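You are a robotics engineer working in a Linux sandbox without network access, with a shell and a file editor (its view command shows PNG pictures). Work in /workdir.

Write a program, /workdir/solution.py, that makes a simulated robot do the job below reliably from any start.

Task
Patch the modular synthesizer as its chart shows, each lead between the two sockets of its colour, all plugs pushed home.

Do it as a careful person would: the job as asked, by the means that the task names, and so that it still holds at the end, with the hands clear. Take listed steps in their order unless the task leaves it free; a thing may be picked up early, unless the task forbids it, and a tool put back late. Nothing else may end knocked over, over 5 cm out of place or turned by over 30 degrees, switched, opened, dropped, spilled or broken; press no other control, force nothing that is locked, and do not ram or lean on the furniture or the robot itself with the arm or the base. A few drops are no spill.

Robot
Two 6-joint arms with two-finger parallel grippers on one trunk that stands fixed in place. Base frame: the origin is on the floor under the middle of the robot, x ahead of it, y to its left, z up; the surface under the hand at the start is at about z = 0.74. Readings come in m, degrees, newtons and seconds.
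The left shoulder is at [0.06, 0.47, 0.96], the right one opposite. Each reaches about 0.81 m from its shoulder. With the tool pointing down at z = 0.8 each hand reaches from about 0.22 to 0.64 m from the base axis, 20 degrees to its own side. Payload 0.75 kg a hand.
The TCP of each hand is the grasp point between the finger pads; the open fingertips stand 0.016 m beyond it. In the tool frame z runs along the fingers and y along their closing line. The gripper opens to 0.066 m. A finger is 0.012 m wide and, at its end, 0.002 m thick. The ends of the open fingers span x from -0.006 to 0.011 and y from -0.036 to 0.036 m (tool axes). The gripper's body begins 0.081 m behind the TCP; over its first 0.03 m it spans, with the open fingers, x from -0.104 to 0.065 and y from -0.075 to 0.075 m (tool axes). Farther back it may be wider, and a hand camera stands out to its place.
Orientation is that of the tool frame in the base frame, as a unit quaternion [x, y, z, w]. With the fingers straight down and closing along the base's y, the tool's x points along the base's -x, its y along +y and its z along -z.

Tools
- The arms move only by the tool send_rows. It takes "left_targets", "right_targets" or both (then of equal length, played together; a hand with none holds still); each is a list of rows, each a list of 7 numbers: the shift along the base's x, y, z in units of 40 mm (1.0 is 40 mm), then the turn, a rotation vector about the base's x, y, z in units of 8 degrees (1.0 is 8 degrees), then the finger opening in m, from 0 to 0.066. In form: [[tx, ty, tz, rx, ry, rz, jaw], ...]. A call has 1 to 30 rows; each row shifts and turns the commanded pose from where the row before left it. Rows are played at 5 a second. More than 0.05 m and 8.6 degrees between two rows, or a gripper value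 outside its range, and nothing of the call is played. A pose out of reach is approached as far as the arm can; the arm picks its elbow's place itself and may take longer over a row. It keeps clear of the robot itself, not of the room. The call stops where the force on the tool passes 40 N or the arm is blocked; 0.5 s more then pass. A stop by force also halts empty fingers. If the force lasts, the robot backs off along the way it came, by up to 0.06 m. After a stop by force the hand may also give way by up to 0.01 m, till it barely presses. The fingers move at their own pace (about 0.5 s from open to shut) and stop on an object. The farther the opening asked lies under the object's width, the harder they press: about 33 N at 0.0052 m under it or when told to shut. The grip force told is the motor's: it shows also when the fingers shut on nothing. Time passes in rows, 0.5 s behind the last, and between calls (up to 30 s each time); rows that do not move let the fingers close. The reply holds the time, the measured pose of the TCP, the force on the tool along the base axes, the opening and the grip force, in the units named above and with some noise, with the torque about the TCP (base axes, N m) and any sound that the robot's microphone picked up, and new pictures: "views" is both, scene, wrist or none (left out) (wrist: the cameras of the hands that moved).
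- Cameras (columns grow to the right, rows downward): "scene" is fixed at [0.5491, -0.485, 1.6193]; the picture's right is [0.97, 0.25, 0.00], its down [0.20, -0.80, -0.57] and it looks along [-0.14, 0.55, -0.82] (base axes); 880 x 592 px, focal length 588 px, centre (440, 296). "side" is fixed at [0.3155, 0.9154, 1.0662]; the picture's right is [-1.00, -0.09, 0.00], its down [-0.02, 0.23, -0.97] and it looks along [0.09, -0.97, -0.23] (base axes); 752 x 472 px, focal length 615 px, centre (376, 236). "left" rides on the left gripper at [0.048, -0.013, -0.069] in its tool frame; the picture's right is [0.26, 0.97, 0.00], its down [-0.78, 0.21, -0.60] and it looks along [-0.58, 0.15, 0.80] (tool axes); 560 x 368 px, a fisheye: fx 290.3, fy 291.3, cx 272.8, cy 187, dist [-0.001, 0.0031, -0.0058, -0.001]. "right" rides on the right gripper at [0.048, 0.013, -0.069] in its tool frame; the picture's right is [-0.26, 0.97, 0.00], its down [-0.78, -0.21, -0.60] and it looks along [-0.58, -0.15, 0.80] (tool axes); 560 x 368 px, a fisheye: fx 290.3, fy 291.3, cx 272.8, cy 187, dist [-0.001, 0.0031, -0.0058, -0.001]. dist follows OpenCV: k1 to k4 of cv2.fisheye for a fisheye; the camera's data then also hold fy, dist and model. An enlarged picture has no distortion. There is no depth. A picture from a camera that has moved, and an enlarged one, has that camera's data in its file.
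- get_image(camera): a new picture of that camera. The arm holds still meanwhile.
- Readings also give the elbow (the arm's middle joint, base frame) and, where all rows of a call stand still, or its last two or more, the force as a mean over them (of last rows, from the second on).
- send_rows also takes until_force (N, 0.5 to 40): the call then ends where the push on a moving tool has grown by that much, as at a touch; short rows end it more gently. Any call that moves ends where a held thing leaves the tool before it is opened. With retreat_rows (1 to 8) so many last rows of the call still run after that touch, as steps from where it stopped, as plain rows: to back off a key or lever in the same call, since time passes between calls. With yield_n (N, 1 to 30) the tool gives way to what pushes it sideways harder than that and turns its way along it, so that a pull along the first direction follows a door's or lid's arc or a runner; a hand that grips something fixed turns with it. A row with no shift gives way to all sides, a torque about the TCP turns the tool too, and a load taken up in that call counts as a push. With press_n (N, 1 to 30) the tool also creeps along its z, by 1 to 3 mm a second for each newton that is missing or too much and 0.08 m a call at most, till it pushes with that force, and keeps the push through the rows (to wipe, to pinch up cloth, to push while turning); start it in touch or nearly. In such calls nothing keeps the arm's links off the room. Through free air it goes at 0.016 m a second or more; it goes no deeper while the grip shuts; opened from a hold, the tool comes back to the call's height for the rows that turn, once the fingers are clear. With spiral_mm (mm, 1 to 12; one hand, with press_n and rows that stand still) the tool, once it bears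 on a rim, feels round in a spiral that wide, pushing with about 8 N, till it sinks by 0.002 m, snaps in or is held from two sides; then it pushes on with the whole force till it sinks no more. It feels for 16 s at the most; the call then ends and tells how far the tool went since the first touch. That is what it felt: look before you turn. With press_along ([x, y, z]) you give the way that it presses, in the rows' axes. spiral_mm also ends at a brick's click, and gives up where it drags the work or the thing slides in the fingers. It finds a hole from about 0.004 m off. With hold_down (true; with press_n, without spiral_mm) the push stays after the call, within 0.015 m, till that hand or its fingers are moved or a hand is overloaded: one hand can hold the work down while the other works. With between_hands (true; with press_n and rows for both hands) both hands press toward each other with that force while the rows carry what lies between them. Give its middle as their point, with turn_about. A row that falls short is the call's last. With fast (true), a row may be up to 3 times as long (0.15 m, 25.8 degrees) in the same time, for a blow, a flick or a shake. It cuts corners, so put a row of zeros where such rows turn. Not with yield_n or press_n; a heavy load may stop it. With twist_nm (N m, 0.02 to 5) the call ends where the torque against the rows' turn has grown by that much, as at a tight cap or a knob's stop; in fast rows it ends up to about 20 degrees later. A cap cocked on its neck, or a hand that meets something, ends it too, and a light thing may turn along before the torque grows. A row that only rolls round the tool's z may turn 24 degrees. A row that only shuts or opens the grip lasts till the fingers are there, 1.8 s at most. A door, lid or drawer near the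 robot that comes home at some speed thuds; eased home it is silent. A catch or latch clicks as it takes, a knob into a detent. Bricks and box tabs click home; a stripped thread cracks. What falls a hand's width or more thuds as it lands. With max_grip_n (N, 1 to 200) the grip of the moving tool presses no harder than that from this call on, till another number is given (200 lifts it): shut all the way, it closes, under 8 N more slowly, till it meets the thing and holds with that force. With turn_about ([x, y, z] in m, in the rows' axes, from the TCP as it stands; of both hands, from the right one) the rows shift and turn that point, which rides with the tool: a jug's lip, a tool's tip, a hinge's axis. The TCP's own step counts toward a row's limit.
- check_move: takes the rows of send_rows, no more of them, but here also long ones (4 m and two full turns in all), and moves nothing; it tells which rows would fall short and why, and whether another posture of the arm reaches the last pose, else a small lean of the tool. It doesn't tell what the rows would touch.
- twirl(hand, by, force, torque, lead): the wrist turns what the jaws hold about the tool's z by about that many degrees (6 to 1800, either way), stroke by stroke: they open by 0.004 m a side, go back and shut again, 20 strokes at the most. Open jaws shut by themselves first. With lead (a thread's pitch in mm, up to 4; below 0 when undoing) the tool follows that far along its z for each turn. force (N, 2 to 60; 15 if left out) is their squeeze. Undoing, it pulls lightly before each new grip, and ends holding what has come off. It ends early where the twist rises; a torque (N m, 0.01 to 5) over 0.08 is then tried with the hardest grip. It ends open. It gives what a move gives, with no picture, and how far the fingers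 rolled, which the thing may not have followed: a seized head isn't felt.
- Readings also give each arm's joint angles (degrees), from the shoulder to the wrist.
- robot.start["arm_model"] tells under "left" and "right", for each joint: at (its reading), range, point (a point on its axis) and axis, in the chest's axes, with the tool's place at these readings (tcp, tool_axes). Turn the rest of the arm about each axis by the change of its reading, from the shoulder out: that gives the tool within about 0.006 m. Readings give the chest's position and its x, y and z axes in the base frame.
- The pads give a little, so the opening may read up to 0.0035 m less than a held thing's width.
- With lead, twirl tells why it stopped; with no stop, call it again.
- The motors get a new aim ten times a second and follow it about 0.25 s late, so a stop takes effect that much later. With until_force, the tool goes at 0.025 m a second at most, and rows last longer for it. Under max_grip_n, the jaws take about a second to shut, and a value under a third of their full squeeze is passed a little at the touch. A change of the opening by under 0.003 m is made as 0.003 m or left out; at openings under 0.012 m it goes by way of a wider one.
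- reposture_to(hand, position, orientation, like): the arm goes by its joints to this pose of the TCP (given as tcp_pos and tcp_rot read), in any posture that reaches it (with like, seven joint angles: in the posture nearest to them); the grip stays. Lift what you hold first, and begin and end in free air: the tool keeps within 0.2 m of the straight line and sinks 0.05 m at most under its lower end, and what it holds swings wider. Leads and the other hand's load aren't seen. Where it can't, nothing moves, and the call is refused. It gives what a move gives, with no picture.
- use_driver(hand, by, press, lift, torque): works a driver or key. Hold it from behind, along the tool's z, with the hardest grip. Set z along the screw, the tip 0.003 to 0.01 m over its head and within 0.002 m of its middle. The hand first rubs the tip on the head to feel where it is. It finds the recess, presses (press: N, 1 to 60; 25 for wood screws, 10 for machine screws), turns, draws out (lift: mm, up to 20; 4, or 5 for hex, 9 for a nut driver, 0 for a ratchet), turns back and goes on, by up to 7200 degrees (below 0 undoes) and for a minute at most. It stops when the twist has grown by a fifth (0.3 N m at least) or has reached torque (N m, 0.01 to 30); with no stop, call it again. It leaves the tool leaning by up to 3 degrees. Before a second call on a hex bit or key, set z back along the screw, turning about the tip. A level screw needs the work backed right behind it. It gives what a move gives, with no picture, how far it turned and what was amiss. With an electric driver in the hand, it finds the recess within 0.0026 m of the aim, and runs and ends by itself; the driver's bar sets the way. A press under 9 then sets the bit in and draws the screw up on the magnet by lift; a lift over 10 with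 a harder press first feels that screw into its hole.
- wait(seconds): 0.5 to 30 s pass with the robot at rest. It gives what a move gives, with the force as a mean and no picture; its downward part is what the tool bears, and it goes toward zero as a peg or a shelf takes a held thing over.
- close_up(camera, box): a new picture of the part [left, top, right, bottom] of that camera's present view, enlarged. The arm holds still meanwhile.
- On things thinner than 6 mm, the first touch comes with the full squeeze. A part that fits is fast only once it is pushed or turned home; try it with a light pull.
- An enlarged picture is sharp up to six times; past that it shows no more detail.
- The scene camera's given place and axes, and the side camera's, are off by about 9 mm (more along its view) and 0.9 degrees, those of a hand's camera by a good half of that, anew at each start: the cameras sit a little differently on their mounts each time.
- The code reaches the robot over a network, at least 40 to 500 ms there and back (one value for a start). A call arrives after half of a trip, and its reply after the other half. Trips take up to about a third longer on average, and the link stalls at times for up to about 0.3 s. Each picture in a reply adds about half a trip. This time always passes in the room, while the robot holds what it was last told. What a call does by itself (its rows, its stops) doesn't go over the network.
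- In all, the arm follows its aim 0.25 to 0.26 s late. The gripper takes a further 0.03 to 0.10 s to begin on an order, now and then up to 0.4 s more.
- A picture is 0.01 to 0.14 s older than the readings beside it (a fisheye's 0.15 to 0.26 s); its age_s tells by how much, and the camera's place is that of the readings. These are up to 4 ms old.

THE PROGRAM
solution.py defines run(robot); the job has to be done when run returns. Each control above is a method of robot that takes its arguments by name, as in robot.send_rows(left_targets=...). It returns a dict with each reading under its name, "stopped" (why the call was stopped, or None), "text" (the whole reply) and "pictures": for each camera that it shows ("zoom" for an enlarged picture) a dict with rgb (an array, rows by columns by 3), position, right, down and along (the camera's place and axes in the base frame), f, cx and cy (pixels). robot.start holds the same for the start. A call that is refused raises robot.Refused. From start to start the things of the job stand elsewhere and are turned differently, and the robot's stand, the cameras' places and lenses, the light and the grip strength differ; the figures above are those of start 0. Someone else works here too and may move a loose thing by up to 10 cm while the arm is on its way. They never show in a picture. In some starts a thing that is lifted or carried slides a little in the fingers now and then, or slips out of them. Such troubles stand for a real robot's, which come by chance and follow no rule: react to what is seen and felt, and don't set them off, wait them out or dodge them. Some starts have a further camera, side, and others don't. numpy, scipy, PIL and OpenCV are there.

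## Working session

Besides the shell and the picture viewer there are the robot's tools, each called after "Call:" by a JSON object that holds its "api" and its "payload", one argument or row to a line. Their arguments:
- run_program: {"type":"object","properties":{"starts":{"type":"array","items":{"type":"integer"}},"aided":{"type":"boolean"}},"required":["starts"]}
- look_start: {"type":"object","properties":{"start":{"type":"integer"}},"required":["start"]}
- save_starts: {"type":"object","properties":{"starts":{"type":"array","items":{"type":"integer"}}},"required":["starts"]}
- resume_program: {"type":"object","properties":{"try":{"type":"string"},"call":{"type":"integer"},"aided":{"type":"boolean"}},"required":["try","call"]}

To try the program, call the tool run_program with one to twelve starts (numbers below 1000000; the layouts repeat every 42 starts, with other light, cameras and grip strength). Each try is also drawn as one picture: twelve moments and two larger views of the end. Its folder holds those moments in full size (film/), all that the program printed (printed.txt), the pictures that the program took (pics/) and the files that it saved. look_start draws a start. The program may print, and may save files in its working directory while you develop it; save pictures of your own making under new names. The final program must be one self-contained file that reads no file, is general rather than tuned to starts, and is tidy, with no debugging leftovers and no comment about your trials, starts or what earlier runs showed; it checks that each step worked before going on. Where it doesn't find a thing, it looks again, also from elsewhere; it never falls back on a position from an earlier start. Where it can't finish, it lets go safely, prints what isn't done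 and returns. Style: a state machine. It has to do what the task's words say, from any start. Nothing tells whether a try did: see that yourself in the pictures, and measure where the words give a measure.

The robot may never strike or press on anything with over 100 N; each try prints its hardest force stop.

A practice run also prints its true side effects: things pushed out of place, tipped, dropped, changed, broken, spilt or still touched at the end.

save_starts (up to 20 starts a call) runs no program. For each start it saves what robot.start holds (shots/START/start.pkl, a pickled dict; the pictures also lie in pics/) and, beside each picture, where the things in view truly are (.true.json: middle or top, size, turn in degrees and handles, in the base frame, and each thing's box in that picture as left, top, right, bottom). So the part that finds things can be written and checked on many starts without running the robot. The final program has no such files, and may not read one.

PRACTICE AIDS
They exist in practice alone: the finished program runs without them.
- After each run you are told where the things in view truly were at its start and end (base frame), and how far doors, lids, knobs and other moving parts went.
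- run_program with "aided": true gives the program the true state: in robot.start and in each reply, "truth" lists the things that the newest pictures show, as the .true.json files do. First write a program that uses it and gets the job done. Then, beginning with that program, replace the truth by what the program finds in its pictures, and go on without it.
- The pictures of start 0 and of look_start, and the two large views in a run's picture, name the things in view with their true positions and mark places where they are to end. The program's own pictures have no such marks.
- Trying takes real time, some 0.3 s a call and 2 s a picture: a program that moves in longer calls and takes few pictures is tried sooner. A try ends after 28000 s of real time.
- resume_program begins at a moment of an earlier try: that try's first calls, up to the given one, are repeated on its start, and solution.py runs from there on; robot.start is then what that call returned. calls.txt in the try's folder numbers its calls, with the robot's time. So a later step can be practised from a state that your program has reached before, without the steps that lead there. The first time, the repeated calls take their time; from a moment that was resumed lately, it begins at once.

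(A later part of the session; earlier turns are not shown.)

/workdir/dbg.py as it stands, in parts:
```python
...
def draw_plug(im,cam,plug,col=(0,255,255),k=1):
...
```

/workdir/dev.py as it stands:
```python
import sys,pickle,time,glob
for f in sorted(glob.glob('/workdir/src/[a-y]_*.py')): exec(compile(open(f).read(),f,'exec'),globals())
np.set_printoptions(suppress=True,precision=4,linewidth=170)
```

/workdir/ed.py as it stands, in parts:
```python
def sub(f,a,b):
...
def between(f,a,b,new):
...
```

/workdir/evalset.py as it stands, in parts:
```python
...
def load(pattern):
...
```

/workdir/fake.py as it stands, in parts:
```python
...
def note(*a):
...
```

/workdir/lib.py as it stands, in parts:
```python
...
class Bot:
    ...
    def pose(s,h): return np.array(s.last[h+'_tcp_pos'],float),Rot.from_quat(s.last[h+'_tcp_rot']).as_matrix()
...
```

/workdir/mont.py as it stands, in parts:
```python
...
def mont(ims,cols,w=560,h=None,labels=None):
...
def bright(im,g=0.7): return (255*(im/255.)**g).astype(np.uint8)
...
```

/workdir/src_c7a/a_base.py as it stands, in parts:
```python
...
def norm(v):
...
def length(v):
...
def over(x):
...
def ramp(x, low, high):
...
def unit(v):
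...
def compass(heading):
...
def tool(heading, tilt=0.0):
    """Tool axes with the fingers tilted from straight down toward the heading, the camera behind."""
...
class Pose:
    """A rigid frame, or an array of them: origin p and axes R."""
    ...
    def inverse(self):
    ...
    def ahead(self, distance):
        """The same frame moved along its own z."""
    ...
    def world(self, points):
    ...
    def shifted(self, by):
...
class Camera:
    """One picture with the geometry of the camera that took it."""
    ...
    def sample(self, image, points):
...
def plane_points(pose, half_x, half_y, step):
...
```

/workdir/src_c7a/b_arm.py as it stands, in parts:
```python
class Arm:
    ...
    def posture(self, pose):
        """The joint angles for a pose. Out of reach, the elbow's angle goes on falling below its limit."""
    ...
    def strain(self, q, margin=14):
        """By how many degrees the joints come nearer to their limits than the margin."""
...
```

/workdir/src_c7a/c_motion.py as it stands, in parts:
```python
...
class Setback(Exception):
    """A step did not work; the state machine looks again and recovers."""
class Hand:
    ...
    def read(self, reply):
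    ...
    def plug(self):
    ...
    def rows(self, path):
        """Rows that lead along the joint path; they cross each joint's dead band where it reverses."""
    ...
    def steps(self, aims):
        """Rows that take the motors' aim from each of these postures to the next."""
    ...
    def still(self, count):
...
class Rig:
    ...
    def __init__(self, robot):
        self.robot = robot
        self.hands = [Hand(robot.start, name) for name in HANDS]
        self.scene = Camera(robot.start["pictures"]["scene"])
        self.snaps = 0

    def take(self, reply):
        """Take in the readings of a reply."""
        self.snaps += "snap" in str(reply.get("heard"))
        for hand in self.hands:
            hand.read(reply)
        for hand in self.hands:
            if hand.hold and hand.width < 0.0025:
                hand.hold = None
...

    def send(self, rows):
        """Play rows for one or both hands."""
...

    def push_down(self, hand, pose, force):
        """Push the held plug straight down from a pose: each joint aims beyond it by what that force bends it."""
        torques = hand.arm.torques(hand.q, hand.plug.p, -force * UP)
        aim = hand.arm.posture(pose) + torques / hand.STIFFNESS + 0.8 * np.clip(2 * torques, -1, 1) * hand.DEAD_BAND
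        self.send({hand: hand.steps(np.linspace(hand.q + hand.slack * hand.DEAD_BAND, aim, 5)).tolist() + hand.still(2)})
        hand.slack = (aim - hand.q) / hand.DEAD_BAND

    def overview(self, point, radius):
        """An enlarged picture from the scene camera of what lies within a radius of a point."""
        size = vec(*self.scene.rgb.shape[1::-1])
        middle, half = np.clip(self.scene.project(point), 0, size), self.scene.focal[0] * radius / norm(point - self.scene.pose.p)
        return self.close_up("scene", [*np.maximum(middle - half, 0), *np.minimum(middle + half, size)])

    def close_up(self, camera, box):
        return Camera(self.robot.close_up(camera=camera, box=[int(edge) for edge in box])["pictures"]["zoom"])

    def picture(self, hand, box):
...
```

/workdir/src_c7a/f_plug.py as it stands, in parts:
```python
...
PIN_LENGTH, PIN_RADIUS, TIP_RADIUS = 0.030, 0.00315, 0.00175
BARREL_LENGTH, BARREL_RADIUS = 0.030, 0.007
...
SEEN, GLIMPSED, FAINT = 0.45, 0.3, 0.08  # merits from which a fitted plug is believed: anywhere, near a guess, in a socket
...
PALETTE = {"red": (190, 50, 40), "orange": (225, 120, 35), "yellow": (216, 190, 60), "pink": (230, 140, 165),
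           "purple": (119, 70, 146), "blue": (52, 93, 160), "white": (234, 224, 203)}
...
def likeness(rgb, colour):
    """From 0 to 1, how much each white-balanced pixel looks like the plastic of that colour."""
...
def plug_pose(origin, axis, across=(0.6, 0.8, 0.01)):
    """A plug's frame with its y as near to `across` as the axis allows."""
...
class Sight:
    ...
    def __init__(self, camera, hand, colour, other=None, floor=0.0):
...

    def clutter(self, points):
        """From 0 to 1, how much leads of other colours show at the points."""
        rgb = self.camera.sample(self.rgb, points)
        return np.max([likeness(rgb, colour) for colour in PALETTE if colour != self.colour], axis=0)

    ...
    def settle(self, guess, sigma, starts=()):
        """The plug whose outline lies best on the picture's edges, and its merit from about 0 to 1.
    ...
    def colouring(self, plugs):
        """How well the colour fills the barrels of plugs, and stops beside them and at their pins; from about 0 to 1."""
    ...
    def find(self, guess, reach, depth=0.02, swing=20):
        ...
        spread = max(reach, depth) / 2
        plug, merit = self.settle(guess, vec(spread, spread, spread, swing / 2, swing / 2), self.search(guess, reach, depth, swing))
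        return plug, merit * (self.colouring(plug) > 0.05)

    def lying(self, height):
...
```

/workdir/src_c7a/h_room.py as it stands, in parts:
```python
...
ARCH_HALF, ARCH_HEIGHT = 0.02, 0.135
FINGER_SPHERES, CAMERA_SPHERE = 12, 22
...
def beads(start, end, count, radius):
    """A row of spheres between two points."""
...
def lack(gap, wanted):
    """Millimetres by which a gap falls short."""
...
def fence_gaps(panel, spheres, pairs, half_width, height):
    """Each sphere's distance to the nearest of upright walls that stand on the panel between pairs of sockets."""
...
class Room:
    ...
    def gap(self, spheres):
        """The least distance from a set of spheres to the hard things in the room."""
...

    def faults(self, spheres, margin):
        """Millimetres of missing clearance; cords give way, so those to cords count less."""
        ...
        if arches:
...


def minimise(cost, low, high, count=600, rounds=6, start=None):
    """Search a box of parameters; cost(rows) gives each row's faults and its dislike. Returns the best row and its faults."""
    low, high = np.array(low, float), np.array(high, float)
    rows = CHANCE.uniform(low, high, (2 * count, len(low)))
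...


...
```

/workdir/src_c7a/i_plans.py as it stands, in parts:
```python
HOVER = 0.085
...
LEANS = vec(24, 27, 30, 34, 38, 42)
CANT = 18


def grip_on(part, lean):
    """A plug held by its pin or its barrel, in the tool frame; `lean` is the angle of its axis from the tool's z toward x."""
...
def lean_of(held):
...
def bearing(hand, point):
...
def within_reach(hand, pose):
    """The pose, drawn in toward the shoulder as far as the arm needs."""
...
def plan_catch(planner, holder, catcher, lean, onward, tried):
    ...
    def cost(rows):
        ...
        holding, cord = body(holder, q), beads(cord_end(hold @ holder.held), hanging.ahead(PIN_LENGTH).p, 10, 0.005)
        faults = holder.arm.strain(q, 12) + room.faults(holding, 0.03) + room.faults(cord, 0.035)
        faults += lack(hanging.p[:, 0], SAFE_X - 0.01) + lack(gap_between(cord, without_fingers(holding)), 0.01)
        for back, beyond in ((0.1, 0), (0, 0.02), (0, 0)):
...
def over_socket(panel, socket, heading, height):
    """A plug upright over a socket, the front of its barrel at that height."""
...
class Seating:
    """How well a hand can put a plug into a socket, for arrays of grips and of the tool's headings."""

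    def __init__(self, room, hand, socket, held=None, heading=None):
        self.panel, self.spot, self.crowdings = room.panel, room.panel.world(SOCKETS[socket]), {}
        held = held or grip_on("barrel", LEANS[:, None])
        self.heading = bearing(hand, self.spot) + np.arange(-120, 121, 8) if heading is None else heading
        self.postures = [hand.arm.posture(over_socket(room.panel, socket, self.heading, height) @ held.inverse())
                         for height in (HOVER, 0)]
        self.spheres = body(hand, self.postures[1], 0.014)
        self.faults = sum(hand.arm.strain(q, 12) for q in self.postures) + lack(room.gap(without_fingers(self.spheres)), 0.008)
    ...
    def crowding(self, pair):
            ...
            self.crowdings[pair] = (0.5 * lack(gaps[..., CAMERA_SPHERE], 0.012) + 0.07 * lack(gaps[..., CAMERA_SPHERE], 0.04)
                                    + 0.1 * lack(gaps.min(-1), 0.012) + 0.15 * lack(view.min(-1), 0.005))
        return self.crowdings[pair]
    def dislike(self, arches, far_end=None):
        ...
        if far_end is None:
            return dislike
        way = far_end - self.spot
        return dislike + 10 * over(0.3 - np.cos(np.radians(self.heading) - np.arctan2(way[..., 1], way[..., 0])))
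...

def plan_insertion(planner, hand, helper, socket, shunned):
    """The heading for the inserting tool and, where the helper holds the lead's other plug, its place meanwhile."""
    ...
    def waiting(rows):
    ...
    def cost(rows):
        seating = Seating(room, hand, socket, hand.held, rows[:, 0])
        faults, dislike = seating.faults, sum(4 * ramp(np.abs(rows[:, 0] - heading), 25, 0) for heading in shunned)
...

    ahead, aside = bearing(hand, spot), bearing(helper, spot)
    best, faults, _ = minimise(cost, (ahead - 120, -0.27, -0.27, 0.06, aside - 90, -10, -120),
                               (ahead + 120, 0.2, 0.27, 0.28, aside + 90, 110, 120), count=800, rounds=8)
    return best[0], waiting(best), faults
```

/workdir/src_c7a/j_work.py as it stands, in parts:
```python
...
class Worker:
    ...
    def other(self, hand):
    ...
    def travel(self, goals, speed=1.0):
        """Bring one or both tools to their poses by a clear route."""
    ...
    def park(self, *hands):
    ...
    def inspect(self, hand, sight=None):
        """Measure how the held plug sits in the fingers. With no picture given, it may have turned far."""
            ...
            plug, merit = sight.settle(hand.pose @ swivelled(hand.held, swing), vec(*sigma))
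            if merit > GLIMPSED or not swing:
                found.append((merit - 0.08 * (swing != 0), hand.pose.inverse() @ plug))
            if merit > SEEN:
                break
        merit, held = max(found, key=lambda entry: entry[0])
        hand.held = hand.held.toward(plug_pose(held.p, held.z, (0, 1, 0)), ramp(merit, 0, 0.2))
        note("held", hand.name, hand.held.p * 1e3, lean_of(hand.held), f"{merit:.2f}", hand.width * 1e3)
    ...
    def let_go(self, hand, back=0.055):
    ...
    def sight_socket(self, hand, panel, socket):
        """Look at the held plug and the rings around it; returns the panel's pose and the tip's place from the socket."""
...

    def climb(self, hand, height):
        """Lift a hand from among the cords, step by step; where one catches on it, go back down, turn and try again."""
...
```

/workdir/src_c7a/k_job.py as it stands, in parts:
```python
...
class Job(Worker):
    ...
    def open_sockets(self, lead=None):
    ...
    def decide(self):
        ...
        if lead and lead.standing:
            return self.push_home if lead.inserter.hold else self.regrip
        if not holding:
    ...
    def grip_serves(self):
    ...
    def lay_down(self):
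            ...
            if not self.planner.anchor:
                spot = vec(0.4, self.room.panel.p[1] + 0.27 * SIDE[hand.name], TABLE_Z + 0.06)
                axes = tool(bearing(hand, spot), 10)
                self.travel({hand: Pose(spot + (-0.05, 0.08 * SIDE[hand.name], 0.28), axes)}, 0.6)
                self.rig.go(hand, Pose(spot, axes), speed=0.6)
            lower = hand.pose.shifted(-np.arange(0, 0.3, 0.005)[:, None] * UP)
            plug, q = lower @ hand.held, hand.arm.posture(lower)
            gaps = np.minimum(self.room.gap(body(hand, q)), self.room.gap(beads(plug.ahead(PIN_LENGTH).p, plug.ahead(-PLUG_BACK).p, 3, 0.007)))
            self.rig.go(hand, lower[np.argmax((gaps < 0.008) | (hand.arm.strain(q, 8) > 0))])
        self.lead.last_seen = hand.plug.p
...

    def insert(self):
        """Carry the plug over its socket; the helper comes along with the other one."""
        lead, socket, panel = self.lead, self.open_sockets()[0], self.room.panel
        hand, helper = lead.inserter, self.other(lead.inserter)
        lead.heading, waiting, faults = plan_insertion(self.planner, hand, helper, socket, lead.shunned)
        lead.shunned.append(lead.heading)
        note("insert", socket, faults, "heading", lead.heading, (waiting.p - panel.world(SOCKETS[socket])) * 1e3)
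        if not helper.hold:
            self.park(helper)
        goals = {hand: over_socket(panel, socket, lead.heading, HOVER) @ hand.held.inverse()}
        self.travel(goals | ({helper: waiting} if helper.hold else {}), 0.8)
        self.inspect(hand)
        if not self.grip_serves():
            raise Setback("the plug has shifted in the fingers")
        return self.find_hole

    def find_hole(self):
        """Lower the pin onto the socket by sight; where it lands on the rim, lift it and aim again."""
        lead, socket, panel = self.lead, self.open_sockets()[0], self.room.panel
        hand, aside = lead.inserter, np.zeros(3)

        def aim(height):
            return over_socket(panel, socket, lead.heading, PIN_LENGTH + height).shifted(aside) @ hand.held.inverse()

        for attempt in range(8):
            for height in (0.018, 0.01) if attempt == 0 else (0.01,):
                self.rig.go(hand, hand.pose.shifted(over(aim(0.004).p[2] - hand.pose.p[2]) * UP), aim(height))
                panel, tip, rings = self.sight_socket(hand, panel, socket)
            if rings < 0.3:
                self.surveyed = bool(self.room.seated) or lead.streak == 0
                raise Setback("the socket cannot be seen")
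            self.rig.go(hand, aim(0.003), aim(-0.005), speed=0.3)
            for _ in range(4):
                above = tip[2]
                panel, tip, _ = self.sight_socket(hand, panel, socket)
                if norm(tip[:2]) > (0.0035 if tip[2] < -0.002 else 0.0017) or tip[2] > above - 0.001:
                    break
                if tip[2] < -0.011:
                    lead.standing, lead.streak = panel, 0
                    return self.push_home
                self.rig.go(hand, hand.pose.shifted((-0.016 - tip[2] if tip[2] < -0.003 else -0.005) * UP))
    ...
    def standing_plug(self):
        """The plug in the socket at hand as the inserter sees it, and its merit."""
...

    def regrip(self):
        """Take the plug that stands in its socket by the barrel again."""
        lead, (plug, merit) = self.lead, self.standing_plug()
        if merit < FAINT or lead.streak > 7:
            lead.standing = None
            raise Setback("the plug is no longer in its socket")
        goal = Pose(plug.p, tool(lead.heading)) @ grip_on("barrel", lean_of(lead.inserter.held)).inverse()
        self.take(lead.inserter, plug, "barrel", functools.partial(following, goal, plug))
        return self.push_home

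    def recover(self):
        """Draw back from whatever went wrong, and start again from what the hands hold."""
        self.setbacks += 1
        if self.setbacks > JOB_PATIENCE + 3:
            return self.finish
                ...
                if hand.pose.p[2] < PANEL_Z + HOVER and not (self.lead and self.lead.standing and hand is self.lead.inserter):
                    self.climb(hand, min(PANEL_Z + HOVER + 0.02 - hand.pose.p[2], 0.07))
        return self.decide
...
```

View /workdir/v/m.png

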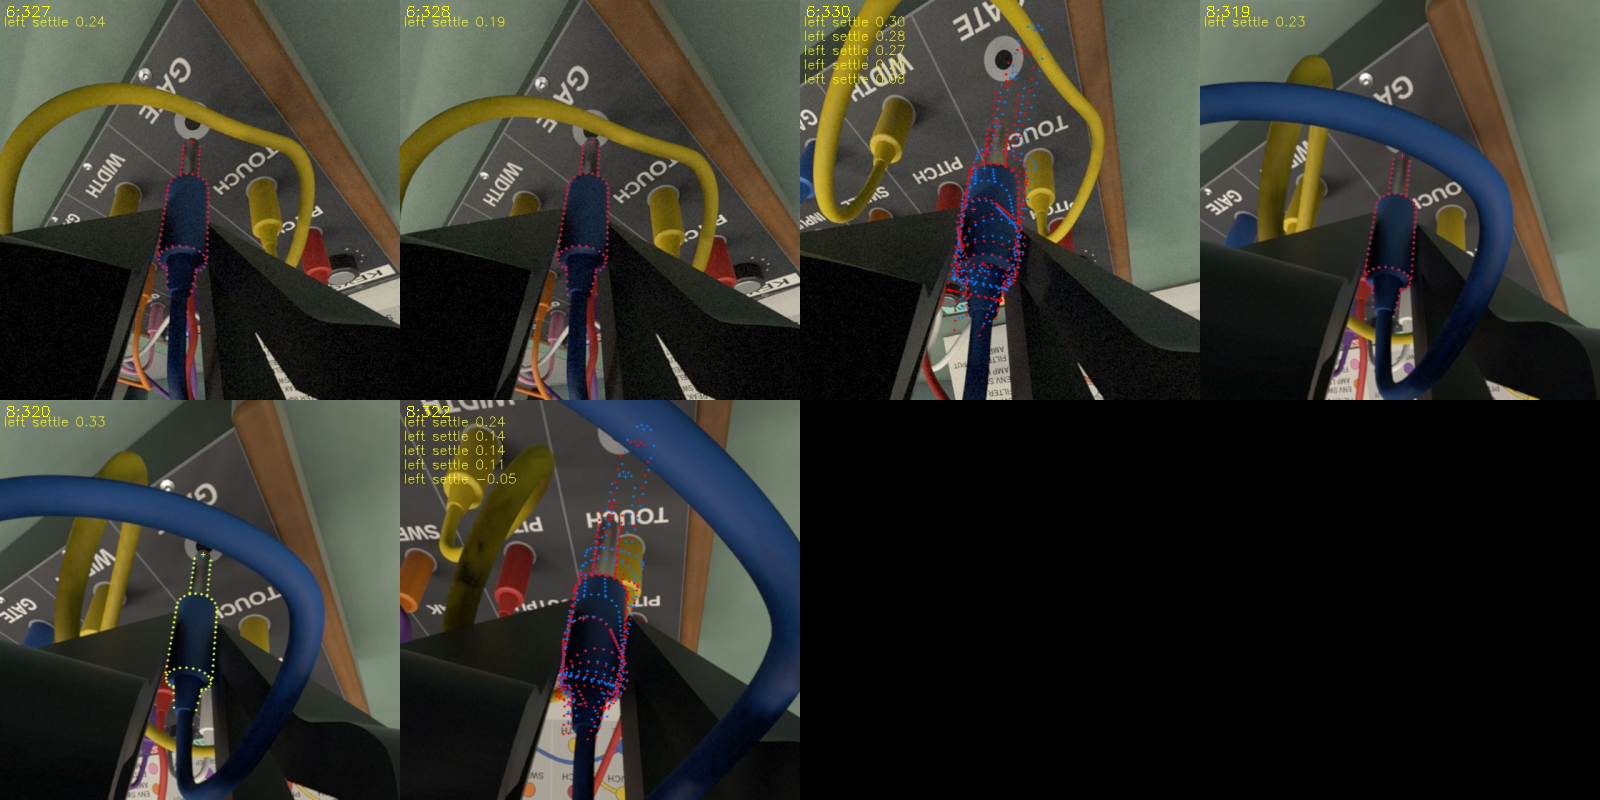

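```bash
cd /workdir && cat > e1.py <<'E'
from ed import *
f='src/c_motion.py'
sub(f,"        self.snaps = 0\n","        self.snapped = False  # whether a plug was heard to snap home\n")
sub(f,'''        self.snaps += "snap" in str(reply.get("heard"))\n''','''        self.listen(reply)\n''')
sub(f,'''    def take(self, reply):
''','''    def listen(self, reply):
        self.snapped |= "snap" in str(reply.get("heard"))

    def take(self, reply):
''')
between(f,"    def push_down(","    def overview(",'''    def push_down(self, hand, pose, force):
        """Push the held plug down from a pose, with a sway so that it does not jam.

        Each joint aims beyond the pose by what the force bends it.
        """
        torques = hand.arm.torques(hand.q, hand.plug.p, -force * UP)
        sway = 0.005 * np.sin(np.linspace(0, math.tau, 13))[:, None] * unit((pose.p - hand.arm.shoulder) * (1, 1, 0))
        aims = hand.arm.posture(pose.shifted(sway)) + torques / hand.STIFFNESS + 0.8 * np.clip(2 * torques, -1, 1) * hand.DEAD_BAND
        onset = np.linspace(hand.q + hand.slack * hand.DEAD_BAND, aims[0], 3, endpoint=False)
        self.send({hand: hand.steps(np.vstack([onset, aims])).tolist() + hand.still(2)})
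        hand.slack = (aims[-1] - hand.q) / hand.DEAD_BAND

''')
sub(f,'''        return Camera(self.robot.close_up(camera=camera, box=[int(edge) for edge in box])["pictures"]["zoom"])
''','''        reply = self.robot.close_up(camera=camera, box=[int(edge) for edge in box])
        self.listen(reply)
        return Camera(reply["pictures"]["zoom"])
''')

f='src/f_plug.py'
sub(f,'''        return plug, merit * (self.colouring(plug) > 0.05)
''','''        shaded = self.colour == "white" and self.clutter(plug.ahead(np.linspace(-0.027, -0.003, 6)).p).mean() < 0.2
        return plug, merit * (shaded or self.colouring(plug) > 0.05)
''')

f='src/h_room.py'
between(f,"    def faults(self, spheres, margin):","\n\ndef minimise",'''    def arch_gap(self, spheres):
        """The least distance from a set of spheres to where the patched cords stand."""
        arches = self.arches()
        return fence_gaps(self.panel, spheres, arches, ARCH_HALF, ARCH_HEIGHT).min(-1) if arches else 1.0

    def faults(self, spheres, margin):
        """Millimetres of missing clearance; cords give way, so those to cords count less."""
        return lack(self.gap(spheres), margin) + 0.3 * lack(self.arch_gap(spheres), margin)
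''')

f='src/i_plans.py'
sub(f,"CANT = 18\n","CATCH_LEAN, CANT = 30, 18  # a hanging plug is caught at this lean or more, and from this far aside\n")
sub(f,"room.faults(holding, 0.03) + room.faults(cord, 0.035)\n","room.faults(holding, 0.03) + room.faults(cord, 0.035) + lack(room.arch_gap(cord), 0.06)\n")
sub(f,'''        held = held or grip_on("barrel", LEANS[:, None])
''','''        self.too_steep = 0 if held else 50 * (LEANS[:, None] < CATCH_LEAN)
        held = held or grip_on("barrel", LEANS[:, None])
''')
sub(f,'''                                    + 0.1 * lack(gaps.min(-1), 0.012) + 0.15 * lack(view.min(-1), 0.005))''',
'''                                    + 0.2 * lack(gaps[..., :FINGER_SPHERES].min(-1), 0.005)
                                    + 0.1 * lack(gaps.min(-1), 0.012) + 0.15 * lack(view.min(-1), 0.005))''')
sub(f,'''            return dislike
        way''','''            return dislike + self.too_steep
        way''')
E
python3 e1.py; cat fake.py
```

```text
"offline kinematic check of the planning over many layouts"
import dev,json,sys
from dbg import *
dev.DEV_CHART=[('purple',((2,0),(3,2))),('red',((0,0),(1,1))),('yellow',((0,1),(1,2))),('blue',((0,2),(2,2))),('white',((1,0),(3,1))),('orange',((2,1),(4,2))),('pink',((3,0),(4,1)))]
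dev.JOB_PATIENCE=10
OUT=[]
def note(*a):
    if a[0] in('travel','pass','catch','let hang') and a[1]>2: OUT.append(f'{a[0]}:{a[1]:.0f}')
    if a[0]=='insert': OUT.append(f'{a[1][0]}{a[1][1]}@{a[4]:.0f}'+(f':{a[2]:.0f}' if a[2]>2 else ''))
    if a[0]=='pick': OUT.append(f'\n   {J.lead.colour} {a[1][0]}{a[2]}>{a[5][0]}'+(f':{a[3]:.0f}' if a[3]>2 else ''))
dev.note=note
class FRig(Rig):
    def play(s,paths):
        for h,p in paths.items():
            st=h.arm.strain(np.array(p),2).max()
            if st>0: OUT.append(f'LIMIT{st:.0f}')
            h.q=p[-1]; h.pose=h.arm.forward(h.q); h.width=h.width if h.hold else h.jaw
    def wait(s,t): pass
    def grip(s,h,o,rows=1): h.jaw=o; h.width=o
    def push_down(s,h,pose,f):
        s.go(h,h.pose.shifted((PANEL_Z-h.plug.p[2])*UP)); s.snaps+=1
class F(Job):
    def __init__(s,n,rng):
        st=pickle.load(open(f'shots/{n%30}/start.pkl','rb')); super().__init__(NS(start=st,Refused=KeyError)); s.rig.__class__=FRig; s.rng=rng
        s.room.panel=Pose((rng.uniform(.35,.51),rng.uniform(-.12,.04),PANEL_Z),rot_z(math.radians(rng.uniform(-9,9))))
        s.plugs={}
        for c,x,side in(('red',-.1,1),('blue',-.03,1),('purple',.05,1),('pink',.15,1),('yellow',-.1,-1),('white',.0,-1),('orange',.1,-1)):
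            p=s.room.panel.world(vec(x+rng.uniform(-.04,.04),side*rng.uniform(.2,.28),0)); p[0]=np.clip(p[0],.24,.64); p[2]=.747; ax=compass(-90*side+rng.uniform(-35,35))
            s.plugs[c]=[(plug_pose(p+k*.02*np.cross(UP,ax),ax),.8) for k in(1,-1)]
    def step(s,state):
        try: return state()
        except Setback as e: OUT.append(f'!!{state.__name__}:{e}'); raise
    def calibrate(s): 
        s.park(*s.hands); s.leads=[Lead(*e) for e in dev.DEV_CHART]
        s.room.chart=Pose(s.room.panel.world(vec(s.rng.uniform(.275,.35),s.rng.uniform(-.02,.14),0.02)),rot_z(s.rng.uniform(-.19,.19))@rot_y(-CHART_SLOPE)); s.surveyed=True; return s.choose_lead
    def find_lead(s):
        f=s.plugs[s.lead.colour]; place=f[0][0].p; hand=min(s.hands,key=lambda h:norm(place-h.arm.shoulder)); s.park(s.other(hand)); hand.jaw=OPEN
        s.travel({hand:plan_view(hand,place,0.28)}); return NS(clutter=lambda p:0*p[...,0]),f
    def jog(s,p,d,a): return plug_pose(p.p+s.rng.normal(size=3)*d,turn(s.rng.normal(size=3)*math.radians(a))@p.z)
    def see(s,hand,guess,reach,*a,**k): return (s.jog(guess,0.015,4) if reach>0.05 else s.jog(guess,0.0005,0.5)),1
    def see_held(s,hand,holder): return s.jog(holder.plug,0.005,2)
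    def inspect(s,*a): pass
    def watch(s,hand,plug): return plug
    def take(s,hand,plug,part,*a,**k):
        g=s.rig.grip
        def grip(h,o,rows=1): h.jaw=0; h.width=0.0047 if part=='pin' else 0.0125
        s.rig.grip=grip
        try: super().take(hand,plug,part,*a,**k)
        finally: del s.rig.grip
        hand.held=swivelled(hand.held,s.rng.normal()*2)
    def sight_socket(s,hand,panel,socket): return panel,hand.plug.ahead(PIN_LENGTH).p-panel.world(SOCKETS[socket]),2
    def standing_plug(s): return over_socket(s.room.panel,s.open_sockets()[0],0,0),1
if __name__=='__main__':
    import io
    for n in range(int(sys.argv[1]),int(sys.argv[2])):
        t=time.time(); J=F(n,np.random.default_rng(n)); OUT.clear()
        with contextlib.redirect_stdout(io.StringIO()): J.run()
        txt=' '.join(OUT)
        if len(sys.argv)<4: txt=' '.join(l for l in txt.split('\n') if ':' in l or 'LIMIT' in l)
        print(n,np.round(J.room.panel.p[:2],2),len(J.room.seated),f'{time.time()-t:.0f}s',txt,flush=True)
```

```bash
cd /workdir && cat > t50.py <<'E'
"clutter at the notch of the held plug during find_hole"
from dbg import *
import sys,re
class Refused(Exception): pass
for d in sorted(glob.glob(f'runs/{sys.argv[1]}*')):
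    T=open(d+'/notes.txt').read()
    for blk in re.split(r'\n(?=\d+ )',T):
        h=blk.split('\n')[0].split()
        if h[1]!='find_hole': continue
        out=[];mx=0
        for n,z in re.findall(r'(\d+) tip \[\S+ \S+ (\S+)\]',blk):
            r=pickle.load(open(f'{d}/ov/{int(n):03d}.pkl','rb')); plug=r['calls'][0][3][0]; cam=r['cam']
            rgb=cv2.GaussianBlur(cam.rgb.astype(np.float32)*r['hand'].gains,(0,0),0.8)
            fr=plug_pose(plug.ahead(0.005).p,plug.z,cam.pose.p-plug.p)
            pts=fr.world([(x,0,s) for x in np.linspace(-0.007,0.007,15) for s in np.linspace(-0.004,0.006,11)])
            v=cam.sample(rgb,pts)
            L={c:likeness(v,c).mean() for c in PALETTE if c!=r['colour']}
            c=max((k for k in L if k!='white'),key=L.get)
            out.append(f"{n}:{float(z):.0f} {c[:2]}{L[c]:.2f} w{L.get('white',0):.2f}"); mx=max(mx,L[c])
        if mx>0.06: print(d[9:],h[2],' | '.join(out[-5:]))
E
python3 t50.py 028; python3 t50.py 026_start4
```

```text
start16 pink 27:-0 re0.06 w0.03 | 28:1 re0.05 w0.04 | 29:-4 re0.05 w0.03 | 30:-10 re0.06 w0.03 | 31:-12 re0.05 w0.03
start16 pink 42:22 re0.05 w0.10 | 43:12 re0.09 w0.09 | 44:-5 re0.09 w0.04 | 45:-13 re0.08 w0.11
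start16 white 154:-2 re0.00 w0.00 | 155:-2 re0.00 w0.00 | 156:-2 re0.00 w0.00 | 157:-8 re0.00 w0.00 | 158:-9 re0.00 w0.00
start16 white 180:-8 pu0.28 w0.00 | 181:-8 pu0.20 w0.00 | 182:-2 pu0.36 w0.00 | 183:-8 pu0.24 w0.00 | 184:-9 pu0.22 w0.00
start16 white 204:-1 pu0.05 w0.00 | 205:-1 pu0.06 w0.00 | 206:4 pu0.03 w0.00 | 207:-2 pu0.05 w0.00 | 208:-2 pu0.03 w0.00
start16 white 221:-1 re0.00 w0.00 | 222:10 pu0.31 w0.00 | 223:-5 re0.00 w0.00 | 224:-10 re0.00 w0.00 | 225:-11 re0.00 w0.00
start16 orange 261:13 re0.04 w0.06 | 262:-0 re0.05 w0.11 | 263:2 re0.04 w0.09 | 264:-6 re0.07 w0.05 | 265:-11 re0.07 w0.04
start16 red 314:15 pi0.10 w0.03 | 315:7 pi0.09 w0.05 | 316:-3 pi0.10 w0.05 | 317:-12 pi0.10 w0.03
start16 red 332:16 pi0.10 w0.14 | 333:7 pi0.11 w0.06 | 334:-2 pi0.11 w0.07 | 335:-6 pi0.11 w0.07 | 336:-11 pi0.09 w0.11
start2 white 92:1 pu0.63 w0.00 | 93:1 pu0.64 w0.00 | 94:1 pu0.65 w0.00 | 95:-9 pu0.56 w0.00 | 96:-15 pu0.41 w0.00
start2 pink 122:9 re0.14 w0.14 | 123:12 re0.15 w0.08 | 124:-4 re0.15 w0.11 | 125:-12 re0.16 w0.11
start2 pink 145:-8 re0.04 w0.01 | 146:-8 re0.04 w0.02 | 147:4 pu0.15 w0.06 | 148:-8 re0.04 w0.01 | 149:-15 re0.05 w0.01
start2 orange 172:6 re0.09 w0.03 | 173:13 re0.03 w0.04 | 174:-6 re0.08 w0.05 | 175:-12 re0.10 w0.04
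start2 red 218:18 pi0.08 w0.03 | 219:9 pi0.07 w0.02 | 220:-4 pi0.07 w0.02 | 221:-12 pi0.07 w0.03
start2 red 234:8 pi0.06 w0.13 | 235:-9 pi0.07 w0.21 | 236:0 pi0.06 w0.19 | 237:-5 pi0.07 w0.18 | 238:-11 pi0.04 w0.18
start4 pink 29:13 or0.10 w0.03 | 30:4 re0.03 w0.02 | 31:-10 re0.02 w0.01 | 32:-14 re0.02 w0.10
start4 pink 41:8 re0.09 w0.09 | 42:6 re0.08 w0.14 | 43:-10 re0.09 w0.08 | 44:-14 re0.09 w0.19
start4 red 183:13 pi0.10 w0.08 | 184:4 pi0.10 w0.07 | 185:-4 pi0.09 w0.06 | 186:-12 pi0.09 w0.06
start4 red 195:15 pi0.09 w0.08 | 196:10 pi0.07 w0.08 | 197:-3 pi0.09 w0.04 | 198:-7 pi0.10 w0.04 | 199:-13 pi0.09 w0.17
start6 orange 147:20 re0.01 w0.04 | 148:10 re0.03 w0.03 | 149:-6 re0.05 w0.06 | 150:-14 re0.07 w0.14
start6 orange 161:16 pi0.00 w0.16 | 162:8 pi0.01 w0.07 | 163:-5 pi0.01 w0.03 | 164:-13 re0.06 w0.02
start6 red 218:10 pi0.10 w0.00 | 219:1 pi0.11 w0.00 | 220:5 pi0.13 w0.00 | 221:-6 pi0.09 w0.00 | 222:-14 pi0.11 w0.08
start6 red 235:-9 pi0.10 w0.10 | 236:-10 pi0.09 w0.08 | 237:-8 pi0.11 w0.06 | 238:-9 pi0.12 w0.06 | 239:-16 pi0.10 w0.14
start7 pink 34:-10 re0.03 w0.02 | 35:-11 re0.04 w0.05 | 36:-1 re0.04 w0.03 | 37:-7 re0.04 w0.09 | 38:-14 re0.05 w0.07
start7 pink 49:17 re0.05 w0.18 | 50:12 re0.06 w0.08 | 51:-5 re0.10 w0.04 | 52:-10 re0.10 w0.03 | 53:-14 re0.09 w0.17
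start7 orange 174:14 re0.01 w0.05 | 175:7 re0.00 w0.02 | 176:-4 re0.04 w0.02 | 177:-11 re0.04 w0.01 | 178:-14 re0.07 w0.07
start7 red 203:8 pi0.08 w0.01 | 204:8 pi0.08 w0.01 | 205:-2 pi0.07 w0.01 | 206:-8 pi0.07 w0.00 | 207:-11 pi0.05 w0.00
start7 red 225:-11 pi0.06 w0.00 | 226:2 pi0.07 w0.01 | 227:-6 pi0.06 w0.01 | 228:-11 pi0.05 w0.01 | 229:-17 pi0.04 w0.09
start8 pink 130:14 re0.09 w0.18 | 131:10 re0.10 w0.24 | 132:-4 re0.10 w0.22 | 133:-12 re0.10 w0.12
start8 pink 145:-8 re0.05 w0.05 | 146:-8 re0.06 w0.03 | 147:6 re0.04 w0.07 | 148:-6 re0.04 w0.08 | 149:-13 re0.04 w0.09
start8 orange 172:10 re0.13 w0.03 | 173:-4 re0.12 w0.05 | 174:9 re0.11 w0.03 | 175:-6 re0.13 w0.04 | 176:-12 re0.15 w0.05
start8 red 211:18 pi0.14 w0.03 | 212:10 pi0.12 w0.02 | 213:-3 pi0.09 w0.01 | 214:-7 pi0.07 w0.00 | 215:-11 pi0.06 w0.01
start8 red 229:15 pi0.08 w0.21 | 230:10 pi0.06 w0.08 | 231:-4 pi0.09 w0.04 | 232:-10 pi0.07 w0.02 | 233:-12 pi0.08 w0.05
start8 blue 301:14 or0.15 w0.08 | 302:4 pi0.01 w0.27 | 303:-3 re0.00 w0.15 | 304:-4 re0.00 w0.11 | 305:-12 re0.00 w0.07
start4 pink 25:14 or0.07 w0.05 | 26:6 re0.01 w0.02 | 27:-11 re0.01 w0.03 | 28:-17 re0.01 w0.15
start4 pink 37:9 re0.06 w0.14 | 38:11 re0.07 w0.11 | 39:2 re0.09 w0.10 | 40:-5 re0.11 w0.07 | 41:-15 re0.10 w0.09
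start4 white 115:17 pi0.15 w0.00 | 116:10 pi0.05 w0.00 | 117:-10 re0.00 w0.00 | 118:-16 ye0.00 w0.00
start4 orange 159:-10 re0.05 w0.17 | 160:-11 re0.05 w0.14 | 161:-6 re0.05 w0.21 | 162:-8 re0.06 w0.17 | 163:-12 re0.06 w0.09
```

```bash
cd /workdir && cat > t51.py <<'E'
"wide inspections: relative best over swings"
from dbg import *
import sys,re
class Refused(Exception): pass
ims=[];lab=[]
for d in sorted(glob.glob(f'runs/028*')):
    for f in sorted(glob.glob(f'{d}/ov/*.pkl')):
        r=pickle.load(open(f,'rb'))
        if len(r['calls'])>1 and r['calls'][0][0]=='settle' and r['hand'].hold:
            h=r['hand']; res=[(m,lean_of(h.pose.inverse()@p),lean_of(h.pose.inverse()@a[0]),p) for _,a,k,(p,m) in r['calls']]
            sc=[m-0.002*abs(g-res[0][2]) for m,l,g,p in res]; b=int(np.argmax(sc))
            if (b and abs(res[b][1]-res[0][1])>4) or abs(res[0][1]-res[0][2])>7:
                print(d[9:],r['n'],r['colour'],h.hold,f'guess {res[0][2]:.0f}',' '.join(f'{l:.0f}:{m:.2f}' for m,l,g,p in res),'->',b)
                im=bright(r['cam'].rgb[:,:,::-1],0.55).copy(); draw_plug(im,r['cam'],res[0][3],(255,120,0)); draw_plug(im,r['cam'],res[b][3]); ims.append(im); lab.append(f"{d[9:]} {r['n']}")
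cv2.imwrite('v/m.png',mont(ims[:15],5,330,labels=lab[:15]))
E
python3 t51.py
```

```text
start16 134 white barrel guess 34 26:0.02 51:-0.04 15:0.08 70:-0.06 -0:-0.16 -> 2
start16 160 white barrel guess 34 42:0.13 49:0.16 19:0.03 62:0.06 0:-0.03 -> 0
start16 186 white barrel guess 40 48:0.12 59:0.14 27:0.12 73:0.13 10:0.08 -> 0
start2 331 blue barrel guess 20 21:0.41 27:0.46 -> 1
start6 230 red barrel guess 24 25:0.32 31:0.31 16:0.41 60:0.19 -13:0.01 -> 2
start8 209 red barrel guess 27 32:0.38 38:0.43 8:-0.09 59:0.20 -10:-0.02 -> 1
```

View /workdir/v/m.png

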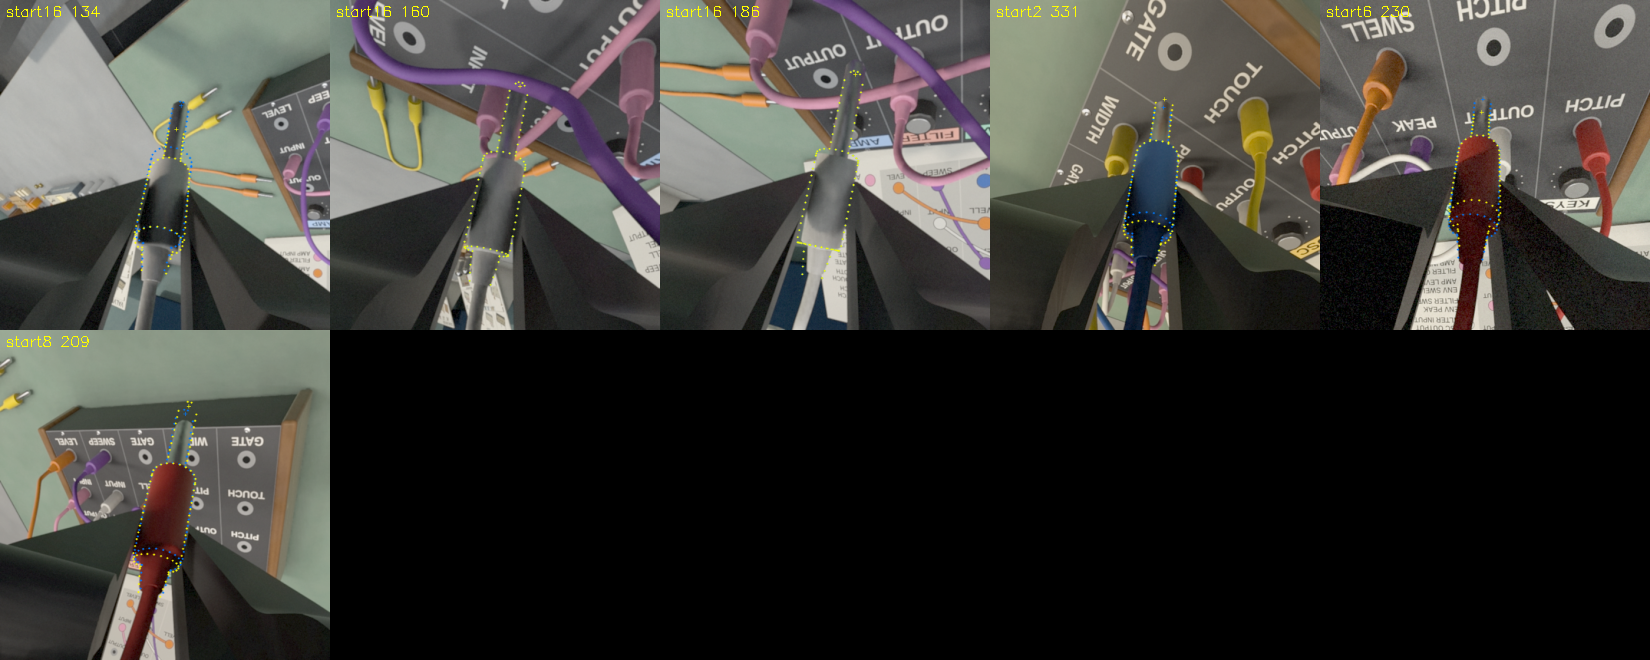

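```bash
cd /workdir && cat > e2.py <<'E'
from ed import *
f='src/f_plug.py'
sub(f,'''    def clutter(self, points):
''','''    def clutter(self, points, ignored=None):
''')
sub(f,"for colour in PALETTE if colour != self.colour]","for colour in PALETTE if colour not in (self.colour, ignored)]")

f='src/i_plans.py'
sub(f,"def __init__(self, room, hand, socket, held=None, heading=None):","def __init__(self, room, hand, socket, held=None, heading=None, aside=0):")
sub(f,'''        self.postures = [hand.arm.posture(over_socket(room.panel, socket, self.heading, height) @ held.inverse())
                         for height in (HOVER, 0)]
''','''        home = over_socket(room.panel, socket, self.heading, 0) @ held.inverse()
        self.postures = [hand.arm.posture(pose) for pose in (home.shifted(HOVER * UP + aside), home)]
''')
sub(f,'''def plan_insertion(planner, hand, helper, socket, shunned):''','''def plan_descent(room, socket, retries):
    """How far beside its socket a plug goes down, so that it takes no patched cord down with it."""
    asides = np.array([radius * compass(angle) for radius in (0, 0.012, 0.024) for angle in range(0, 360, 15)])
    tips = room.panel.world(SOCKETS[socket]) + asides + 0.02 * UP
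    column = beads(tips, tips + HOVER * UP, 5, BARREL_RADIUS)
    dislike = 3 * lack(room.gap(column), 0.008) + lack(room.arch_gap(column), 0.025) + 150 * length(asides)
    return asides[(dislike + CHANCE.uniform(0, 10 * retries, len(asides))).argmin()]


def plan_insertion(planner, hand, helper, socket, aside, shunned):''')
sub(f,"Seating(room, hand, socket, hand.held, rows[:, 0])","Seating(room, hand, socket, hand.held, rows[:, 0], aside)")
sub(f,'''    ahead, aside = bearing(hand, spot), bearing(helper, spot)
    best, faults, _ = minimise(cost, (ahead - 120, -0.27, -0.27, 0.06, aside - 90, -10, -120),
                               (ahead + 120, 0.2, 0.27, 0.28, aside + 90, 110, 120), count=800, rounds=8)
''','''    ahead, across = bearing(hand, spot), bearing(helper, spot)
    best, faults, _ = minimise(cost, (ahead - 120, -0.27, -0.27, 0.06, across - 90, -10, -120),
                               (ahead + 120, 0.2, 0.27, 0.28, across + 90, 110, 120), count=800, rounds=8)
''')

f='src/j_work.py'
sub(f,'''            if merit > GLIMPSED or not swing:
                found.append((merit - 0.08 * (swing != 0), hand.pose.inverse() @ plug))
''','''            found.append((merit - 0.09 * (swing != 0), hand.pose.inverse() @ plug))
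''')
sub(f,"ramp(merit, 0, 0.2))","ramp(merit, -0.1, 0.15))")
between(f,"    def climb(",None,'''    def cord_at_pin(self, hand):
        """Whether another lead's cord lies at the held plug's pin, where the barrel would trap it; rings look like a white one."""
        sight = self.sight(hand, hand.plug.p, 0.03)
        patch = plane_points(plug_pose(hand.plug.ahead(0.006).p, sight.eye - hand.plug.p, hand.plug.z), 0.007, 0.005, 0.001)
        note("cord at pin", f"{sight.clutter(patch, 'white').mean():.2f}")
        return sight.clutter(patch, "white").mean() > 0.22

    def climb(self, hand, way):
        """Lift a hand this way from among the cords, step by step; where one catches on it, go back, turn and try again."""
        start = hand.pose
        for twist in (0, 25, -25, 50, -50):
            low = Pose(start.p, rot_z(math.radians(twist)) @ start.R)
            steps = [within_reach(hand, low.shifted(part * way)) for part in np.linspace(0, 1, 2 + int(norm(way) / 0.03))]
            if twist:
                self.rig.go(hand, start, steps[0])
            for step in steps[1:]:
                self.rig.go(hand, step)
                note("climb", twist, (step.p - hand.pose.p) * 1e3) if hand.pose.gap(step)[0] > 0.005 else None
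                if hand.pose.gap(step)[0] > 0.01:
                    break
            else:
                return
        raise Setback(f"the {hand.name} hand is caught in a cord")
''')

f='src/k_job.py'
sub(f,"return self.push_home if lead.inserter.hold else self.regrip","return self.push_home if lead.inserter.hold or self.rig.snapped else self.regrip")
sub(f,'''                spot = vec(0.4, self.room.panel.p[1] + 0.27 * SIDE[hand.name], TABLE_Z + 0.06)
                axes = tool(bearing(hand, spot), 10)
                self.travel({hand: Pose(spot + (-0.05, 0.08 * SIDE[hand.name], 0.28), axes)}, 0.6)
''','''                spot = vec(0.46, self.room.panel.p[1] + 0.26 * SIDE[hand.name], TABLE_Z + 0.06)
                axes = tool(bearing(hand, spot), 10)
                self.travel({hand: Pose(spot + (0, 0.12 * SIDE[hand.name], 0.28), axes)}, 0.6)
''')
sub(f,'''            lower = hand.pose.shifted(-np.arange(0, 0.3, 0.005)[:, None] * UP)
            plug, q = lower @ hand.held, hand.arm.posture(lower)
''','''            drops = -np.arange(0, 0.3, 0.005)[:, None] * UP
            plug, q = hand.plug.shifted(drops), hand.arm.posture(hand.pose.shifted(drops))
''')
sub(f,"self.rig.go(hand, lower[np.argmax((gaps < 0.008) | (hand.arm.strain(q, 8) > 0))])","self.rig.go(hand, hand.pose.shifted(drops[np.argmax((gaps < 0.008) | (hand.arm.strain(q, 8) > 0))]))")
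between(f,"    def insert(self):","    def standing_plug(",'''    def insert(self):
        """Carry the plug to its socket, and down beside it past the other cords; the helper comes along with the other plug."""
        lead, socket, panel = self.lead, self.open_sockets()[0], self.room.panel
        hand, helper, aside = lead.inserter, self.other(lead.inserter), plan_descent(self.room, socket, len(lead.shunned))
        lead.heading, waiting, faults = plan_insertion(self.planner, hand, helper, socket, aside, lead.shunned)
        lead.shunned.append(lead.heading)
        note("insert", socket, faults, "heading", lead.heading, (waiting.p - panel.world(SOCKETS[socket])) * 1e3, "aside", aside * 1e3)
        if not helper.hold:
            self.park(helper)
        hover = over_socket(panel, socket, lead.heading, HOVER).shifted(aside)
        self.travel({hand: hover @ hand.held.inverse()} | ({helper: waiting} if helper.hold else {}), 0.8)
        self.inspect(hand)
        if not self.grip_serves():
            raise Setback("the plug has shifted in the fingers")
        self.rig.go(hand, hover.ahead(HOVER - PIN_LENGTH - 0.018) @ hand.held.inverse())
        self.rig.snapped = False
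        return self.find_hole

    def find_hole(self):
        """Lower the pin onto the socket by sight; where it lands on the rim, lift it and aim again."""
        lead, socket, panel = self.lead, self.open_sockets()[0], self.room.panel
        hand, aside, most_rings = lead.inserter, np.zeros(3), 0

        def aim(height):
            return over_socket(panel, socket, lead.heading, PIN_LENGTH + height).shifted(aside) @ hand.held.inverse()

        for attempt in range(8):
            for height in (0.018, 0.01) if attempt == 0 else (0.01,):
                self.rig.go(hand, hand.pose.shifted(over(aim(0.004).p[2] - hand.pose.p[2]) * UP), aim(height))
                panel, tip, rings = self.sight_socket(hand, panel, socket)
                most_rings = max(most_rings, rings)
            if most_rings < 0.3:
                self.surveyed = bool(self.room.seated) or lead.streak == 0
                raise Setback("the socket cannot be seen")
            self.rig.go(hand, aim(0.003), aim(-0.005), speed=0.3)
            for _ in range(4):
                above = tip[2]
                panel, tip, _ = self.sight_socket(hand, panel, socket)
                if norm(tip[:2]) > (0.0035 if tip[2] < -0.002 else 0.0017) or tip[2] > above - 0.001:
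                    break
                if tip[2] < -0.011:
                    if len(lead.shunned) < 4 and self.cord_at_pin(hand):
                        raise Setback("another cord lies under the plug")
                    lead.standing, lead.streak = panel, 0
                    return self.push_home
                self.rig.go(hand, hand.pose.shifted((-0.016 - tip[2] if tip[2] < -0.003 else -0.005) * UP))
            aside = CHANCE.normal(size=3) * (0.0007, 0.0007, 0) * (attempt > 1)
        raise Setback("the pin does not find the hole")

    def push_home(self):
        """Push the plug that stands in its socket till it is heard to snap home, and let go."""
        lead, hand, socket = self.lead, self.lead.inserter, self.open_sockets()[0]
        spot = lead.standing.world(SOCKETS[socket])
        upright = hand.pose.shifted((spot - hand.plug.ahead(-0.02).p) * (1, 1, 0))
        for force in (17, 21, 24, 27, 30):
            if not self.rig.snapped and hand.plug.p[2] > spot[2] - 0.004:
                self.rig.push_down(hand, upright.shifted((hand.pose.p - upright.p) * UP), force)
                note("push", force, (hand.plug.p - spot) * 1e3, int(self.rig.snapped))
        self.rig.go(hand, hand.pose)
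        self.let_go(hand, 0.03)
        if not self.rig.snapped:
            if lead.streak < 5:
                raise Setback("the plug has not snapped home")
            self.proud.append(socket)
        self.room.seated[socket], lead.standing, lead.shunned, lead.streak = lead.colour, None, [], 0
        self.planner.anchor = over_socket(self.room.panel, socket, 0, 0) if self.open_sockets() else None
        self.climb(hand, -0.1 * hand.pose.z)
        return self.decide

''')
between(f,"    def standing_plug(","    def recover(",'''    def regrip(self):
        """Take the plug that stands in its socket by the barrel again."""
        lead, hand = self.lead, self.lead.inserter
        guess = over_socket(lead.standing, self.open_sockets()[0], lead.heading, 0.006)
        plug, merit = self.sight(hand, guess.p, 0.05, guess.p[2] - 0.007).settle(guess, vec(0.0015, 0.0015, 0.006, 2, 2))
        note("standing", (plug.p - guess.p) * 1e3 + 6 * UP, f"{merit:.2f}")
        if merit < FAINT or lead.streak > 8:
            lead.standing = None
            raise Setback("the plug is no longer in its socket")
        goal = Pose(plug.p, tool(lead.heading)) @ grip_on("barrel", lean_of(hand.held)).inverse()
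        self.take(hand, plug, "barrel", functools.partial(following, goal, plug))
        return self.push_home

''')
sub(f,"self.climb(hand, min(PANEL_Z + HOVER + 0.02 - hand.pose.p[2], 0.07))","self.climb(hand, min(PANEL_Z + HOVER + 0.02 - hand.pose.p[2], 0.07) * UP)")
f='fake.py'
sub(f,"s.snaps+=1","s.snapped=True")
sub(f,"    def standing_plug(s): return over_socket(s.room.panel,s.open_sockets()[0],0,0),1\n","    def cord_at_pin(s,h): return False\n")
sub(f,"""OUT.append(f'{a[1][0]}{a[1][1]}@{a[4]:.0f}'+""","""OUT.append(f'{a[1][0]}{a[1][1]}@{a[4]:.0f}/{norm(a[7]):.0f}'+""")
E
python3 e2.py && (python3 fake.py 0 2 v > f0.txt 2>&1 & python3 fake.py 2 4 v > f1.txt 2>&1; wait; cat f0.txt f1.txt)
```

```text
0 [ 0.45 -0.08] 5 45s 
   white rbarrel>r 10@54/0 31@41/0 
   purple lpin>r 20@121/24 32@53/0 
   pink lpin>r:8 30@93/12 pass:49 !!hand_over:there is no room to pass the plug pass:44 !!hand_over:there is no room to pass the plug pass:51 !!hand_over:there is no room to pass the plug pass:51 !!hand_over:there is no room to pass the plug pass:51 !!hand_over:there is no room to pass the plug pass:43 !!hand_over:there is no room to pass the plug pass:51 !!hand_over:there is no room to pass the plug pass:42 !!hand_over:there is no room to pass the plug pass:51 !!hand_over:there is no room to pass the plug pass:51 !!hand_over:there is no room to pass the plug travel:13
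1 [0.43 0.03] 14 90s 
   white rpin>l 31@-49/0 10@-50/0 
   purple lpin>r 20@98/24 32@57/0 
   pink lpin>r 30@98/12 41@48/0 
   orange rpin>l 42@-6/0 21@-50/24 
   red lbarrel>l 00@-72/0 11@-33/12 
   yellow rpin>l 12@-12/0 01@-82/24 
   blue lbarrel>l 22@-6/12 02@-31/24
2 [ 0.39 -0.07] 14 84s 
   purple lpin>r 20@116/0 32@65/0 
   white rbarrel>r 10@-21/0 31@123/24 
   pink lpin>r 30@105/12 41@59/0 
   orange rbarrel>r 42@69/0 21@-37/24 
   red lpin>r 00@1/0 11@-2/12 
   yellow rpin>l 12@-56/0 01@-56/24 
   blue lpin>r 22@6/12 02@-12/24
3 [ 0.36 -0.08] 14 84s 
   purple lpin>r 20@52/0 32@58/0 
   white rbarrel>r 10@-18/0 31@123/24 travel:4 
   pink lpin>r 30@125/12 41@59/0 
   orange rbarrel>r 42@21/0 21@-38/24 
   red lpin>r 00@-6/0 11@-13/12 
   yellow rpin>l 12@-63/0 01@-56/24 
   blue lpin>r 22@8/12 02@-12/24
```

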